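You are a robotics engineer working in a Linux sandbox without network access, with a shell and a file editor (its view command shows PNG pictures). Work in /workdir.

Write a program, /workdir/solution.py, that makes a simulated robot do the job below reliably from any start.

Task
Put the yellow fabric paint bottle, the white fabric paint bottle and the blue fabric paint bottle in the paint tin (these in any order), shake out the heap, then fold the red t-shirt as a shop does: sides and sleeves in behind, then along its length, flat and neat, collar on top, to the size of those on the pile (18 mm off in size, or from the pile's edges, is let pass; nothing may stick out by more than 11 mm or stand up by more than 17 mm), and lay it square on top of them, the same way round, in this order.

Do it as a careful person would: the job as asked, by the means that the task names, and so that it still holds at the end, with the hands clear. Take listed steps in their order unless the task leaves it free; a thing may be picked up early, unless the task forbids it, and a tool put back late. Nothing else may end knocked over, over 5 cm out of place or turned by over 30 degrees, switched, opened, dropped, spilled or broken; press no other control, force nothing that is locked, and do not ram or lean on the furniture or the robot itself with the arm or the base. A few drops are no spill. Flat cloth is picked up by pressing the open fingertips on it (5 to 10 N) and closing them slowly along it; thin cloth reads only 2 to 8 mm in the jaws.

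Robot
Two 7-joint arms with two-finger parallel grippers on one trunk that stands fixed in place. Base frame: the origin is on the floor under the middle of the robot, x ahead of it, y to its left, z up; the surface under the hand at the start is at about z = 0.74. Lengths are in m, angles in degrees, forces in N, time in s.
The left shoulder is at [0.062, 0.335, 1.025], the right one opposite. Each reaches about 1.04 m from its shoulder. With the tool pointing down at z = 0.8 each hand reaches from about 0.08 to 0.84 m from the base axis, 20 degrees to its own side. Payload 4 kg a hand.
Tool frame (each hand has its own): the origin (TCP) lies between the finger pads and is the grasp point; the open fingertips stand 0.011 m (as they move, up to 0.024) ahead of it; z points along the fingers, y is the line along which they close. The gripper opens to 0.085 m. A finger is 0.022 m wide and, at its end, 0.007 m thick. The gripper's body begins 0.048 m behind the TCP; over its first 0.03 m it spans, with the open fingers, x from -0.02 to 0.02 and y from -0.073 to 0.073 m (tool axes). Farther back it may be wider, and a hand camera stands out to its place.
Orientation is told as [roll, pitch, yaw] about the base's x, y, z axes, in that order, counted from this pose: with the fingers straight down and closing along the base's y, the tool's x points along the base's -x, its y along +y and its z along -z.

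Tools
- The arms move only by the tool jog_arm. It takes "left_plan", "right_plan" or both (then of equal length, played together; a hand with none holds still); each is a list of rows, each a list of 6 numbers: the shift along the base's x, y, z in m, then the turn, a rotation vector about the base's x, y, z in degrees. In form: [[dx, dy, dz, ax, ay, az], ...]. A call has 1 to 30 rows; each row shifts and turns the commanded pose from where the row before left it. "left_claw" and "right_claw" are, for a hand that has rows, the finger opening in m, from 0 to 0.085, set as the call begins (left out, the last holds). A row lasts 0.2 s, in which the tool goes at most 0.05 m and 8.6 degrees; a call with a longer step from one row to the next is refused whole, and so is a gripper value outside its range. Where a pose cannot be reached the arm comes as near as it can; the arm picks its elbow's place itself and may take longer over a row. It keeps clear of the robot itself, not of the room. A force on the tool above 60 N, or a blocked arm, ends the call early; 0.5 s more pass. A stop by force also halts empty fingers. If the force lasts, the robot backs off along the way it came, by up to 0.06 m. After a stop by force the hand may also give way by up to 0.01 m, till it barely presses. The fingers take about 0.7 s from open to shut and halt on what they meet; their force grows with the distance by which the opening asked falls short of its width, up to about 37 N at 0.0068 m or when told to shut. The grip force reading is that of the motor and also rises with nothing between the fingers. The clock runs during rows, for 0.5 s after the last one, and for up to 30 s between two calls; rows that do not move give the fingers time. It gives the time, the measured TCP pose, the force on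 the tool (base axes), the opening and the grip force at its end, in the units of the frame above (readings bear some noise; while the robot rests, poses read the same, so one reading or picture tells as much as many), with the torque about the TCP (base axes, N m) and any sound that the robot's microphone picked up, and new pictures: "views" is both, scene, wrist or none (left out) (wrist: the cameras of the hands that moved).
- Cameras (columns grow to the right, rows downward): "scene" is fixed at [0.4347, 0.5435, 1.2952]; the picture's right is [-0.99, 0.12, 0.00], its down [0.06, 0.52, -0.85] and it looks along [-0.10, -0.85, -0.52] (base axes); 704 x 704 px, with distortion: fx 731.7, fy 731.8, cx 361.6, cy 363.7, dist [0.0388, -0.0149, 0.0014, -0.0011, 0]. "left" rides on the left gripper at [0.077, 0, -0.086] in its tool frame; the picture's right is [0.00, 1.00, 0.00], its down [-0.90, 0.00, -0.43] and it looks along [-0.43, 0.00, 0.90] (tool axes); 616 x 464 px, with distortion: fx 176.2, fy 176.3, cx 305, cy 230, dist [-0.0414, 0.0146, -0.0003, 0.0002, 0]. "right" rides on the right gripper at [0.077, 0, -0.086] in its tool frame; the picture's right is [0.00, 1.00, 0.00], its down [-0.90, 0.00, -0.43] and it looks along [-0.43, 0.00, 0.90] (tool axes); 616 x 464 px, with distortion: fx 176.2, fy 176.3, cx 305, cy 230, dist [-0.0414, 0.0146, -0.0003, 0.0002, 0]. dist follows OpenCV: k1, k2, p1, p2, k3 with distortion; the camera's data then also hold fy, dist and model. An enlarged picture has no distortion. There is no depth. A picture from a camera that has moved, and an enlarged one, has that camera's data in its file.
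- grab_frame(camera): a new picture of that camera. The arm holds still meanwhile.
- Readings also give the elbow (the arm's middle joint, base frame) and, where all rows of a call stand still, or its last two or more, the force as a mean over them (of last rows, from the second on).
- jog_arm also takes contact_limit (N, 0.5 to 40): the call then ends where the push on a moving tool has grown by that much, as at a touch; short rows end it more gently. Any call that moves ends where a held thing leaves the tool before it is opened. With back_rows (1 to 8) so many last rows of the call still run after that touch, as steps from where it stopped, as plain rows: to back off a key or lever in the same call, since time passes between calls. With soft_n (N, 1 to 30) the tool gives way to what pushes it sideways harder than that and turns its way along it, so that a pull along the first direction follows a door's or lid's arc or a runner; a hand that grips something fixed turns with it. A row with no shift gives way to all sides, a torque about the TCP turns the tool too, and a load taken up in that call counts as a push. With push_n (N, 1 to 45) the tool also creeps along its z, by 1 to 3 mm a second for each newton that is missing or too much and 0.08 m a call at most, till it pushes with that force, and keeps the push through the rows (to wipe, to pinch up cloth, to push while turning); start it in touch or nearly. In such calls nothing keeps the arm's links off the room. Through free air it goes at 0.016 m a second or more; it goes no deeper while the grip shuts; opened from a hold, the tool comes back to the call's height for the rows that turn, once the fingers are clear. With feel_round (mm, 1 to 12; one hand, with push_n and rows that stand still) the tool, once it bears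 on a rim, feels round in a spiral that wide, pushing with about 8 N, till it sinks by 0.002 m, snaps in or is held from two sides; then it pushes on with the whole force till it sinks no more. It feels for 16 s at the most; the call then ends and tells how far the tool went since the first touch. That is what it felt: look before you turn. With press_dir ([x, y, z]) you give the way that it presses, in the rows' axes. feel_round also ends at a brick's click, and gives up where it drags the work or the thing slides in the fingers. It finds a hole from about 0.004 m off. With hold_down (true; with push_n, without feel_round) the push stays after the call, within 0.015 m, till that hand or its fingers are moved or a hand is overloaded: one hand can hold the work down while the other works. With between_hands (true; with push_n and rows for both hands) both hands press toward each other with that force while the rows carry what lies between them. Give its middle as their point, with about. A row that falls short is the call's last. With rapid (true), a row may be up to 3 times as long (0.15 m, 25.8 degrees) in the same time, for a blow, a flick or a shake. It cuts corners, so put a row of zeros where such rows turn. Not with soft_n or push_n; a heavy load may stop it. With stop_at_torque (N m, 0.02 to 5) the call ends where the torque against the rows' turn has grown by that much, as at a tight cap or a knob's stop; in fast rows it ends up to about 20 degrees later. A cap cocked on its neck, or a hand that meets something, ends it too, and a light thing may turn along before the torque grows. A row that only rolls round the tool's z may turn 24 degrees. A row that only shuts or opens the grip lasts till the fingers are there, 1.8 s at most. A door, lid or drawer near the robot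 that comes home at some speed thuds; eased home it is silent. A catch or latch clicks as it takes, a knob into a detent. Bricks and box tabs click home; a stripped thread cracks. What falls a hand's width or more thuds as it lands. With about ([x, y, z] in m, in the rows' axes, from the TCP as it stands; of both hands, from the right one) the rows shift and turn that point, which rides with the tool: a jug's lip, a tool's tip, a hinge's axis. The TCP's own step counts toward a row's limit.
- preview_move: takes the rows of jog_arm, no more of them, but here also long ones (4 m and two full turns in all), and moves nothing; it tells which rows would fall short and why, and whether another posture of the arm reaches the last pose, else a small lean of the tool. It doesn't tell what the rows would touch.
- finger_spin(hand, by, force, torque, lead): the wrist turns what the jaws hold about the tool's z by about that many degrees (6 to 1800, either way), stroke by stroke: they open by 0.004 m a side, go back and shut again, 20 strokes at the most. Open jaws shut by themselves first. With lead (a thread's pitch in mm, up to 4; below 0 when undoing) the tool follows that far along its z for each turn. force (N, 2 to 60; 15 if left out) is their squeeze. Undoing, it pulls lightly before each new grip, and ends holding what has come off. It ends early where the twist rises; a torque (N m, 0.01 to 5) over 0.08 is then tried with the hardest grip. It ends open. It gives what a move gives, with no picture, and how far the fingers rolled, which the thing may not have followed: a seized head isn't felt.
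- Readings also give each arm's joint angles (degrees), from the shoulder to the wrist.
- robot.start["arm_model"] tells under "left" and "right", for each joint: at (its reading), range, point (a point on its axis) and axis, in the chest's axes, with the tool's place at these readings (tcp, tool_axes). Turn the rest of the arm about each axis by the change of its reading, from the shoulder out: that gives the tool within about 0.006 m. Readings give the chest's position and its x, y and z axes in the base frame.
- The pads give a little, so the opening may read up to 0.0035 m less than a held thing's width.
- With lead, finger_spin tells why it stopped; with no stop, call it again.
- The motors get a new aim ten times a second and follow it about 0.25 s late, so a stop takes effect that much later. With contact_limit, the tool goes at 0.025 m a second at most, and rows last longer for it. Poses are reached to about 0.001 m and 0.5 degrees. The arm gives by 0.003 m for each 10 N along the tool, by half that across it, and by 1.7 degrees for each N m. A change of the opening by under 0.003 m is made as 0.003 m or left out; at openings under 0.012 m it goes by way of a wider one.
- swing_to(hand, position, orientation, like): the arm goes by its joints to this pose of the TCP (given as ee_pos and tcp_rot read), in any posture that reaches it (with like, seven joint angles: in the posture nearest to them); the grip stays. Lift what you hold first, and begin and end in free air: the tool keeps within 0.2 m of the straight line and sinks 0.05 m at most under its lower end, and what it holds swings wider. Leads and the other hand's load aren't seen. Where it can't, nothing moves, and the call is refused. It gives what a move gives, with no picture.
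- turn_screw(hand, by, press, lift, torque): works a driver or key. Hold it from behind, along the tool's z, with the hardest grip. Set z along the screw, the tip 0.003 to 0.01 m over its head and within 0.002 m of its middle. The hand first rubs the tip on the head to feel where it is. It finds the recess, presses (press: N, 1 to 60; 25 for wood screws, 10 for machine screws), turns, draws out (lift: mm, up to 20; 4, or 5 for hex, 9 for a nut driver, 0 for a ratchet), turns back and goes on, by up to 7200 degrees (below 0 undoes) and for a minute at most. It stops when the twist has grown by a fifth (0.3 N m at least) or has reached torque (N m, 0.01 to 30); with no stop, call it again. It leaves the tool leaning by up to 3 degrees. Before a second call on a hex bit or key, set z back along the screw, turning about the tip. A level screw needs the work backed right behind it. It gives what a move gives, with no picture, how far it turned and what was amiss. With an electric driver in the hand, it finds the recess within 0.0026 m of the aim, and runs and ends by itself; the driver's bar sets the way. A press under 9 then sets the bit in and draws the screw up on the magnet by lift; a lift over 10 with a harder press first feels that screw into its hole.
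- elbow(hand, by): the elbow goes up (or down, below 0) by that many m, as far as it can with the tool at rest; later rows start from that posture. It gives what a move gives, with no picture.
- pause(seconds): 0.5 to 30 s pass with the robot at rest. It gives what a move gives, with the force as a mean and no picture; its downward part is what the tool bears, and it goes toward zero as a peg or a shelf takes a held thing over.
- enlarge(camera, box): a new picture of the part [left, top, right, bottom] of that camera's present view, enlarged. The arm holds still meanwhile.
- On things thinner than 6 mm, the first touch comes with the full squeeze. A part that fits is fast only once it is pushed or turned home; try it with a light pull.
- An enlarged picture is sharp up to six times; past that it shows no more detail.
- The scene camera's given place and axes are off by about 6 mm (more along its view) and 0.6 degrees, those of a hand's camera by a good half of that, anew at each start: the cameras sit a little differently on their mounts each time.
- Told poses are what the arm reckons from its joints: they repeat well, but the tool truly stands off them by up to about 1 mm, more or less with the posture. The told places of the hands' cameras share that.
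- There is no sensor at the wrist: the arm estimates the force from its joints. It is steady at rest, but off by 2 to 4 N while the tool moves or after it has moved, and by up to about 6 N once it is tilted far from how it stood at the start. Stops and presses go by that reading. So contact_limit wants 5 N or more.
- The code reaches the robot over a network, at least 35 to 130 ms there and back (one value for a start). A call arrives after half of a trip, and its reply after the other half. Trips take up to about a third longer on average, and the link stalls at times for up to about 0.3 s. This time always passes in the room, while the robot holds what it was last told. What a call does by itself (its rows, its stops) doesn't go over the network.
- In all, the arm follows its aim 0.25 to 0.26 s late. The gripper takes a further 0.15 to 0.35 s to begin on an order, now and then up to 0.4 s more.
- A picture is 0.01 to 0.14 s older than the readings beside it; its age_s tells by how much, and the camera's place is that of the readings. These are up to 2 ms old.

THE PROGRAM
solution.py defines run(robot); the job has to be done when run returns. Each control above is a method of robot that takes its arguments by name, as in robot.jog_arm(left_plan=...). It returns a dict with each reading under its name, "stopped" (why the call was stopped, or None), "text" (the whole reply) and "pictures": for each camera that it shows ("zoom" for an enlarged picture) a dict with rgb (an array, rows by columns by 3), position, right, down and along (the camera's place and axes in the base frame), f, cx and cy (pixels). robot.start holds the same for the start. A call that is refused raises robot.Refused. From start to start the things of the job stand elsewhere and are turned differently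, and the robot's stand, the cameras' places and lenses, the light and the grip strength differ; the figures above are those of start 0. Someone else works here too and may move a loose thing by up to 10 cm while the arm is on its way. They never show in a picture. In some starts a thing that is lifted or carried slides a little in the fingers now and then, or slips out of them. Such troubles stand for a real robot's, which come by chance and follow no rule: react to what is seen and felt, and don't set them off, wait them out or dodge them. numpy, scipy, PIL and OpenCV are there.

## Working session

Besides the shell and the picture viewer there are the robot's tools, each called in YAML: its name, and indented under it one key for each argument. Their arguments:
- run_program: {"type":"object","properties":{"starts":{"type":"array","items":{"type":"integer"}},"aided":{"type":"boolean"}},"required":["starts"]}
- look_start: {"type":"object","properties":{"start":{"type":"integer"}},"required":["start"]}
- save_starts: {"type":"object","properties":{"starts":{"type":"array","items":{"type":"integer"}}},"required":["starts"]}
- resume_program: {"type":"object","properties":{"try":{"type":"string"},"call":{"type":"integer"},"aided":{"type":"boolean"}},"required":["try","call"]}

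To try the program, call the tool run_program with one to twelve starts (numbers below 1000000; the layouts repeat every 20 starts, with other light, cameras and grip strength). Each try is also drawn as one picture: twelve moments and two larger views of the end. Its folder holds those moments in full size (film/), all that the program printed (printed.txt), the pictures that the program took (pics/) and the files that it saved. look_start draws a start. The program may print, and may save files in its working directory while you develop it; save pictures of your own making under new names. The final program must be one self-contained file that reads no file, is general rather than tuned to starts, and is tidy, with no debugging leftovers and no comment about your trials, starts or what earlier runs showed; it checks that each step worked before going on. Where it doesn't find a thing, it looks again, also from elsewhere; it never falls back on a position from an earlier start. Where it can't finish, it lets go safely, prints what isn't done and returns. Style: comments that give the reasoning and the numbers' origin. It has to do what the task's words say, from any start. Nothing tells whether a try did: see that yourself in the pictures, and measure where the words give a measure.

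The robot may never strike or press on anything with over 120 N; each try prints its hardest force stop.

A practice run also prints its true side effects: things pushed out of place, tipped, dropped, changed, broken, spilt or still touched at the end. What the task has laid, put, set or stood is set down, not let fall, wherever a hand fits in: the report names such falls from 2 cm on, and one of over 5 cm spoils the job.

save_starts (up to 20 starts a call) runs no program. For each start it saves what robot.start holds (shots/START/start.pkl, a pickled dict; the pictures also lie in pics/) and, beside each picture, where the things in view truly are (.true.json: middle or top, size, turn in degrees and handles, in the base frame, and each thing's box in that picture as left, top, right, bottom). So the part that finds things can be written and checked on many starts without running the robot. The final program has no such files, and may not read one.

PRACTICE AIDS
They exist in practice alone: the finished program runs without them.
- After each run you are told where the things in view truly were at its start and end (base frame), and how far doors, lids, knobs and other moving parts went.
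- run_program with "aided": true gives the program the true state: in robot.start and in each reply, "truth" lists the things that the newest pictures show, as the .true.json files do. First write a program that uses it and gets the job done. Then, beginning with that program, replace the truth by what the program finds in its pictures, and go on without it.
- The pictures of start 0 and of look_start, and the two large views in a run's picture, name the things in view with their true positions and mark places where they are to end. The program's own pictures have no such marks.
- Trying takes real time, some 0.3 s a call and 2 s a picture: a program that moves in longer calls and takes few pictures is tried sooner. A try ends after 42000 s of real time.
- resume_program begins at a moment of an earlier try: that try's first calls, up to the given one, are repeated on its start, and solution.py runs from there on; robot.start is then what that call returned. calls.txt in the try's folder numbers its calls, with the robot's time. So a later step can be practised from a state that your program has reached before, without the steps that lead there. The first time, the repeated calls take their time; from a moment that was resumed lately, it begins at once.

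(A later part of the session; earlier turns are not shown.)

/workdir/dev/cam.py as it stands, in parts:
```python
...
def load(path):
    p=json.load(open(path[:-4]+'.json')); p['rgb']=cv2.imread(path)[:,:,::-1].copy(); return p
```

View /workdir/v/a.jpg

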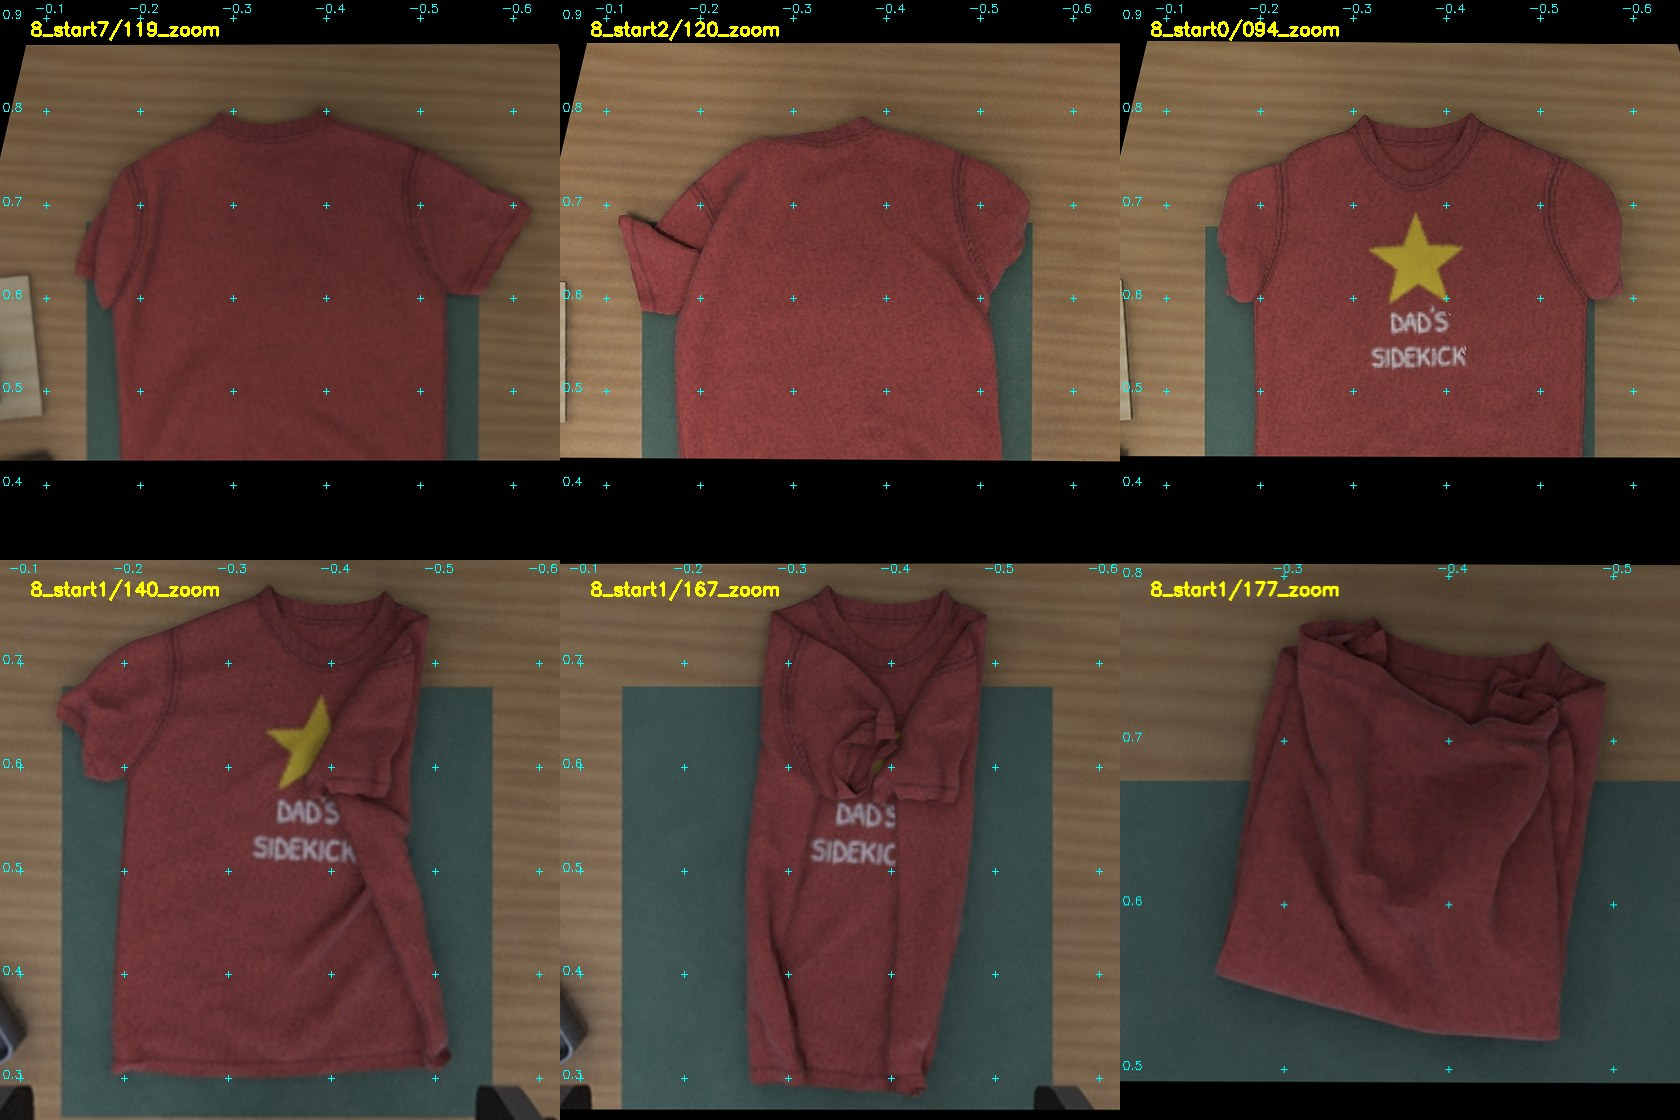

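```bash
cd /workdir && cat dev/mock.py /tmp/t4.py; python3 - <<'E'
import pickle
s=pickle.load(open('shots/0/start.pkl','rb')); print(s.keys()); print(s['arm_model']['right'])
E
grep -n "real=" runs/008_start1/log.txt | sed -n '/real=3[3-9]/,$p' | cut -c1-150 | awk 'NR%3==0' | head -40
```

```text
"""Kinematic stand-in for the robot: joint limits, capsule clearances, sim-time count."""
import numpy as np,pickle,copy,sys,json,glob
sys.path.insert(0,'/workdir/dev')
from kin import *
class Refused(Exception): pass
def segd(a,b,c,d):
    t=np.linspace(0,1,12)[:,None]; P=a+(b-a)*t; v=d-c
    s=np.clip((P-c)@v/max(v@v,1e-9),0,1)[:,None]; return np.linalg.norm(P-c-s*v,axis=1).min()
def caps(arm,q):
    t,R,P,A=arm.fk(q); L=lambda *v:t+R@np.array(v)
    return {'col':(P[1]-[0,0,.28],P[1],.055),'upper':(P[1],P[3],.055),'fore':(P[3],P[5],.05),'wrist':(P[5],L(0,0,-.12),.048),
            'grip':(L(0,-.045,-.06),L(0,.045,-.06),.025),'cam':(L(.077,0,-.095),L(.06,0,-.17),.025),'box':(L(-.05,0,-.105),L(-.05,0,-.14),.02),'tip':(L(0,0,-.04),L(0,0,.01),.013)}
class Mock:
    Refused=Refused
    def __init__(s,start=0,verbose=True):
        s.start=pickle.load(open(f'/workdir/shots/{start}/start.pkl','rb')); s.pics=s.start['pictures']
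        s.arm={h:Arm(s.start,h) for h in('left','right')}; s.q={h:a.at.copy() for h,a in s.arm.items()}
        s.w={h:.085 for h in s.arm}; s.t=0; s.n=0; s.truth=[]; s.verbose=verbose; s.issues=[]; s.hook=None
    def reply(s,views=None,hands=()):
        o={'stopped':None,'text':'','clock':round(s.t,1),'pictures':{},'truth':s.truth,'chest position':[0,0,1.025]}
        for h,a in s.arm.items():
            t,R,P,A=a.fk(s.q[h]); o[h+'_ee_pos']=t.round(4).tolist(); o[h+'_tcp_rot']=to_rpy(R).round(1).tolist()
            o[h+'_force']=[0,0,0]; o[h+'_torque']=[0,0,0]; o[h+'_mean force']=[0,0,0]; o[h+'_width']=max(s.w[h],.005); o[h+'_grip_force']=0; o[h+'_joint angles']=np.degrees(s.q[h]).round(1).tolist(); o[h+'_elbow']=P[3].round(3).tolist()
        for c in (['scene'] if views in('both','scene') else [])+(list(hands) if views in('both','wrist') else []): o['pictures'][c]=s.picture(c)
        return o
    def picture(s,c):
        p=dict(s.pics[c])
        if c!='scene':
            t,R=s.arm[c].fk(s.q[c])[:2]; p.update(position=t+R@[.077,0,-.086],right=R[:,1],down=R@[-.903,0,-.43],along=R@[-.43,0,.903])
        return p
    def clearance(s):
        C={h:caps(a,s.q[h]) for h,a in s.arm.items()}; best=(9,'')
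        for n,(a,b,r) in C['left'].items():
            for m,(c,d,u) in C['right'].items(): best=min(best,(segd(a,b,c,d)-r-u,f'L{n}-R{m}'))
        for h in C:
            for n,(a,b,r) in C[h].items():
                if n not in('col','tip'):
                    best=min(best,(min(a[2],b[2])-r-.74+.02,h+n+'-table'),(segd(a,b,np.array([0.02,0,.7]),np.array([0.02,0,1.7]))-r-.03,h+n+'-post'),(1.04-max(a[0],b[0])-r,h+n+'-wall'))
                if n in('wrist','grip','cam'): best=min(best,(segd(a,b,*C[h]['upper'][:2])-r-.055,h+n+'-upper'),(segd(a,b,*C[h]['col'][:2])-r-.055,h+n+'-col'))
        return best
    def jog_arm(s,left_plan=None,right_plan=None,left_claw=None,right_claw=None,views=None,rapid=False,**kw):
        s.n+=1; plans={h:p for h,p in(('left',left_plan),('right',right_plan)) if p is not None}
        N={len(p) for p in plans.values()}; assert len(N)==1 and 1<=max(N)<=30,N; N=max(N)
        k=3 if rapid else 1; assert not(rapid and kw.get('push_n'))
        for h,c in(('left',left_claw),('right',right_claw)):
            if c is not None: assert h in plans and 0<=c<=.085; s.w[h]=c
        cmd={h:list(s.arm[h].fk(s.q[h])[:2]) for h in plans}; worst=(9,''); err=0; vmax=0
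        for i in range(N):
            for h,p in plans.items():
                r=np.array(p[i],float); assert np.linalg.norm(r[:3])<=.05*k+1e-9 and np.linalg.norm(r[3:])<=8.6*k+1e-9,r
                q0=s.q[h]
                for _ in range(2*k):
                    cmd[h]=[cmd[h][0]+r[:3]/2/k,Rot.from_rotvec(r[3:]/2/k,degrees=True).as_matrix()@cmd[h][1]]
                    s.q[h],e=s.arm[h].ik(s.q[h],*cmd[h],it=12); err=max(err,e)
                vmax=max(vmax,np.degrees(abs(s.q[h]-q0)).max()*5)
            worst=min(worst,s.clearance())
            if s.hook: s.hook(s)
        s.t+=N*.2+.6+(1. if N==1 and (left_claw is not None or right_claw is not None) else 0)
        bad=err>.003 or worst[0]<.02
        if bad: s.issues.append((s.n,round(err,3),worst))
        if s.verbose: print(f"{'!!' if bad else '  '}#{s.n} t={s.t:.1f} rows={N} err={err:.3f} v={vmax:.0f} clr={worst[0]:.3f} {worst[1]}",*[h[0]+str(np.degrees(s.q[h]).round().astype(int).tolist()) for h in plans])
        return s.reply(views,plans)
    def swing_to(s,hand,position,orientation,like=None):
        s.q[hand],e=s.arm[hand].ik(np.radians(like) if like is not None else s.q[hand],np.array(position),rpy(*orientation),it=100); s.t+=3; s.n+=1
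        if s.verbose: print('  swing',hand,np.degrees(s.q[hand]).round(),round(e,3))
        return s.reply()
    def elbow(s,hand,by):
        a=s.arm[hand]; q=s.q[hand]; p,R=a.fk(q)[:2]
        for _ in range(12):
            g=q.copy(); g[2]*=0.7; q,e=a.ik(g,p,R)
        s.q[hand]=q; s.t+=2; s.n+=1
        if s.verbose: print('  elbow',hand,np.degrees(q).round())
        return s.reply()
    def pause(s,seconds): s.t+=seconds+.6; s.n+=1; return s.reply()
    def grab_frame(s,camera): s.t+=.1; o=s.reply(); o['pictures'][camera]=s.picture(camera); return o
    def enlarge(s,camera,box): s.t+=.1; o=s.reply(); o['pictures']['zoom']=s.picture(camera); return o
import sys,os; sys.path[:0]=['/workdir','/workdir/dev']; os.chdir('/tmp')
from mock import *; import solution as so, cv2
from cam import load
def poly(P):
    m=np.zeros(so.GRID.shape[:2]+(3,),np.uint8); cv2.fillPoly(m,[np.round((np.array(P)-so.ORIGIN)[:,::-1]/so.CELL).astype(np.int32)],(150,50,50)); return m
tv=lambda f:so.top_view(load('/workdir/runs/'+f+'_zoom.png'),0.745)
for S in map(int,sys.argv[1:]):
    open('log.txt','w')
    m=Mock(1); th={}
    for f in('1/pics/000_right','0/pics/000_left'):
        for t in json.load(open(f'/workdir/shots/{f}.true.json'))['things']: th[t['name'],'centre' in t,t['centre'][0] if 'bottle' in t['name'] else 0]=t
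    m.truth=m.start['truth']=list(th.values())
    L=so.WORK; rect=lambda a,b:poly(L.place(np.array([[a,-.105],[b,-.105],[b,.105],[a,.105]])))
    T=poly(L.place(so.PATTERN)); C=poly(so.Lie((0.35,-0.37),0).place(np.minimum(so.PATTERN,[0.36,1]))); heap=tv('007_start0/pics/038'); tail=tv('007_start0/pics/045'); D=tv('007_start0/pics/057'); D2=tv('007_start2/pics/056')
    v=so.VARIANTS[S]
    seq=[heap,tail]+([] if v.get('quick') else [D,tail,D2])+[C,T]+([T] if v.get('fold')=='two' else [T,T,T])+[rect(0,.47),rect(.235,.47),rect(.235,.47),rect(.235,.47)]
    def view(*a):
        if len(seq)==2: th['folded green t-shirt',True,0].update(centre=[0.36,-0.345,0.777],yaw=90)
        return seq.pop(0)
    old=so.top_view; so.top_view=view; print('start',S); so.run(m,S); so.top_view=old
    os.system("grep -v '^[0-9]* [a-z]' log.txt | cut -c1-200")
dict_keys(['stopped', 'text', 'clock', 'left_ee_pos', 'left_tcp_rot', 'left_force', 'left_torque', 'left_width', 'left_grip_force', 'left_joint angles', 'left_elbow', 'right_ee_pos', 'right_tcp_rot', 'right_force', 'right_torque', 'right_width', 'right_grip_force', 'right_joint angles', 'right_elbow', 'chest position', 'chest axes', 'pictures', 'arm_model'])
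{'at': [-39.24, 33.67, -75.4, 91.95, 32.95, 80.28, 140.43], 'range': [[-175.0, 175.0], [-126.0, 126.0], [-175.0, 175.0], [2.0, 145.0], [-175.0, 175.0], [-117.0, 117.0], [-175.0, 175.0]], 'point': [[0.06, -0.33, -0.1284], [0.0566, -0.3342, 0.0], [0.1429, -0.4129, 0.1751], [0.2303, -0.4822, 0.3536], [0.3856, -0.3467, 0.322], [0.466, -0.28, 0.3042], [0.4659, -0.2797, 0.1368]], 'axis': [[0.0, 0.0, 1.0], [0.6326, 0.7745, 0.0], [-0.4293, 0.3507, -0.8323], [-0.4643, 0.7047, 0.5365], [-0.7596, -0.6284, 0.1679], [-0.6374, 0.7706, 0.0003], [-0.0004, -0.0008, 1.0]], 'slides': [False, False, False, False, False, False, False], 'tcp': [0.466, -0.2796, -0.0053], 'tool_axes': [[-1.0, -0.0005, -0.0004], [-0.0005, 1.0, 0.0008], [0.0004, 0.0008, -1.0]]}
128:76 jog_a t=171.2 real=3526   | l [0.676, -0.127, 0.777] F[0.6, 1.0, 0.6] w0.0031 | r [0.679, -0.611, 0.779] F[1.0, 1.8, 0.8] w0.0037
134:79 jog_a t=178.1 real=3682 {'left_claw': 0.085, 'right_claw': 0.085}  | l [0.501, 0.199, 1.026] F[0.6, 1.9, -0.3] w0.0853 | r [0.517, -0.33, 1.173
142:83 jog_a t=189.6 real=3971 {'push_n': 7, 'left_claw': 0, 'right_claw': 0}  | l [0.338, -0.221, 0.766] F[2.5, -0.5, 7.0] w0.0048 | r [0.363, -0.518
150:87 jog_a t=199.1 real=4308   | l [0.335, -0.215, 0.778] F[-0.9, 1.0, 0.1] w0.0044 | r [0.345, -0.513, 0.778] F[2.6, -1.0, 1.1] w0.0037
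156:90 jog_a t=205.2 real=4356 {'left_claw': 0.085, 'right_claw': 0.085}  | l [0.501, 0.199, 1.024] F[0.1, 1.2, 2.0] w0.0847 | r [0.517, -0.33, 1.173]
167:98 jog_a t=216.1 real=4539 {'push_n': 7, 'left_claw': 0, 'right_claw': 0}  | l [0.69, -0.164, 0.769] F[-2.1, -0.3, 6.9] w0.0037 | r [0.702, -0.558
175:102 jog_a t=224.8 real=4751   | l [0.674, -0.17, 0.777] F[-0.8, 0.2, 0.7] w0.0037 | r [0.68, -0.565, 0.778] F[1.1, 1.8, 0.0] w0.0037
181:105 jog_a t=229.7 real=4804 {'left_claw': 0.085, 'right_claw': 0.085}  | l [0.5, 0.2, 1.026] F[-0.4, 1.4, 0.7] w0.0853 | r [0.518, -0.33, 1.175] F
192:113 jog_a t=241.1 real=4984 {'push_n': 7, 'right_claw': 0}  | r [0.574, -0.572, 0.766] F[0.8, 1.6, 7.0] w0.0044
198:116 jog_a t=245.4 real=5163   | r [0.584, -0.361, 0.811] F[-0.6, -0.4, -0.1] w0.0303
205:120 jog_a t=251.4 real=5226 {'push_n': 7}  | r [0.336, -0.49, 0.765] F[0.1, 0.3, 5.0] w0.0405
211:123 jog_a t=256.7 real=5441 {'right_claw': 0.03}  | r [0.315, -0.413, 0.774] F[0.4, -0.5, 1.0] w0.0299
216:126 swing t=263.4 real=5469   | r [0.518, -0.33, 1.174] F[0.7, -0.4, -0.5] w0.0853
223:130 jog_a t=268.7 real=5526 {'push_n': 7, 'right_claw': 0}  | r [0.65, -0.154, 0.767] F[1.7, -1.9, 7.2] w0.0037
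229:133 jog_a t=273.5 real=5643   | r [0.63, -0.414, 0.81] F[1.5, 0.0, 1.4] w0.0303
236:137 jog_a t=280.0 real=5700 {'push_n': 7}  | r [0.32, -0.243, 0.766] F[-0.5, 0.9, 4.6] w0.0405
242:140 jog_a t=285.7 real=5822 {'right_claw': 0.03}  | r [0.318, -0.318, 0.774] F[1.7, 0.4, 2.5] w0.0303
247:143 swing t=292.7 real=5853   | r [0.518, -0.33, 1.174] F[1.0, 0.5, -1.3] w0.0853
258:149 jog_a t=300.1 real=6065 {'push_n': 7, 'left_claw': 0, 'right_claw': 0}  | l [0.315, -0.264, 0.767] F[1.4, 1.1, 6.0] w0.0031 | r [0.304, -0.431
264:152 jog_a t=306.6 real=6614   | l [0.707, -0.265, 0.808] F[0.3, 1.0, -3.2] w0.0303 | r [0.711, -0.468, 0.83] F[1.4, 0.2, -0.3] w0.0299
272:158 jog_a t=314.5 real=6656 {'contact_limit': 8}  | r [0.391, -0.737, 0.771] F[2.2, 0.5, 0.2] w0.0218
275:161 jog_a t=325.0 real=6761   | r [0.359, -0.479, 0.771] F[1.0, -1.6, 2.5] w0.0048
278:164 jog_a t=331.6 real=6788 {'left_claw': 0.085, 'right_claw': 0.085}  | l [0.5, 0.201, 1.024] F[0.0, 0.1, 0.1] w0.0853 | r [0.518, -0.33, 1.174] 
285:168 jog_a t=338.9 real=6973 {'push_n': 7, 'left_claw': 0, 'right_claw': 0}  | l [0.57, -0.279, 0.774] F[0.4, 2.1, 7.8] w0.0051 | r [0.534, -0.443,
291:171 jog_a t=348.4 real=7252 {'left_claw': 0.035, 'right_claw': 0.035}  | l [0.468, -0.26, 0.823] F[-0.1, 0.9, 0.1] w0.0357 | r [0.468, -0.427, 0.8
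```

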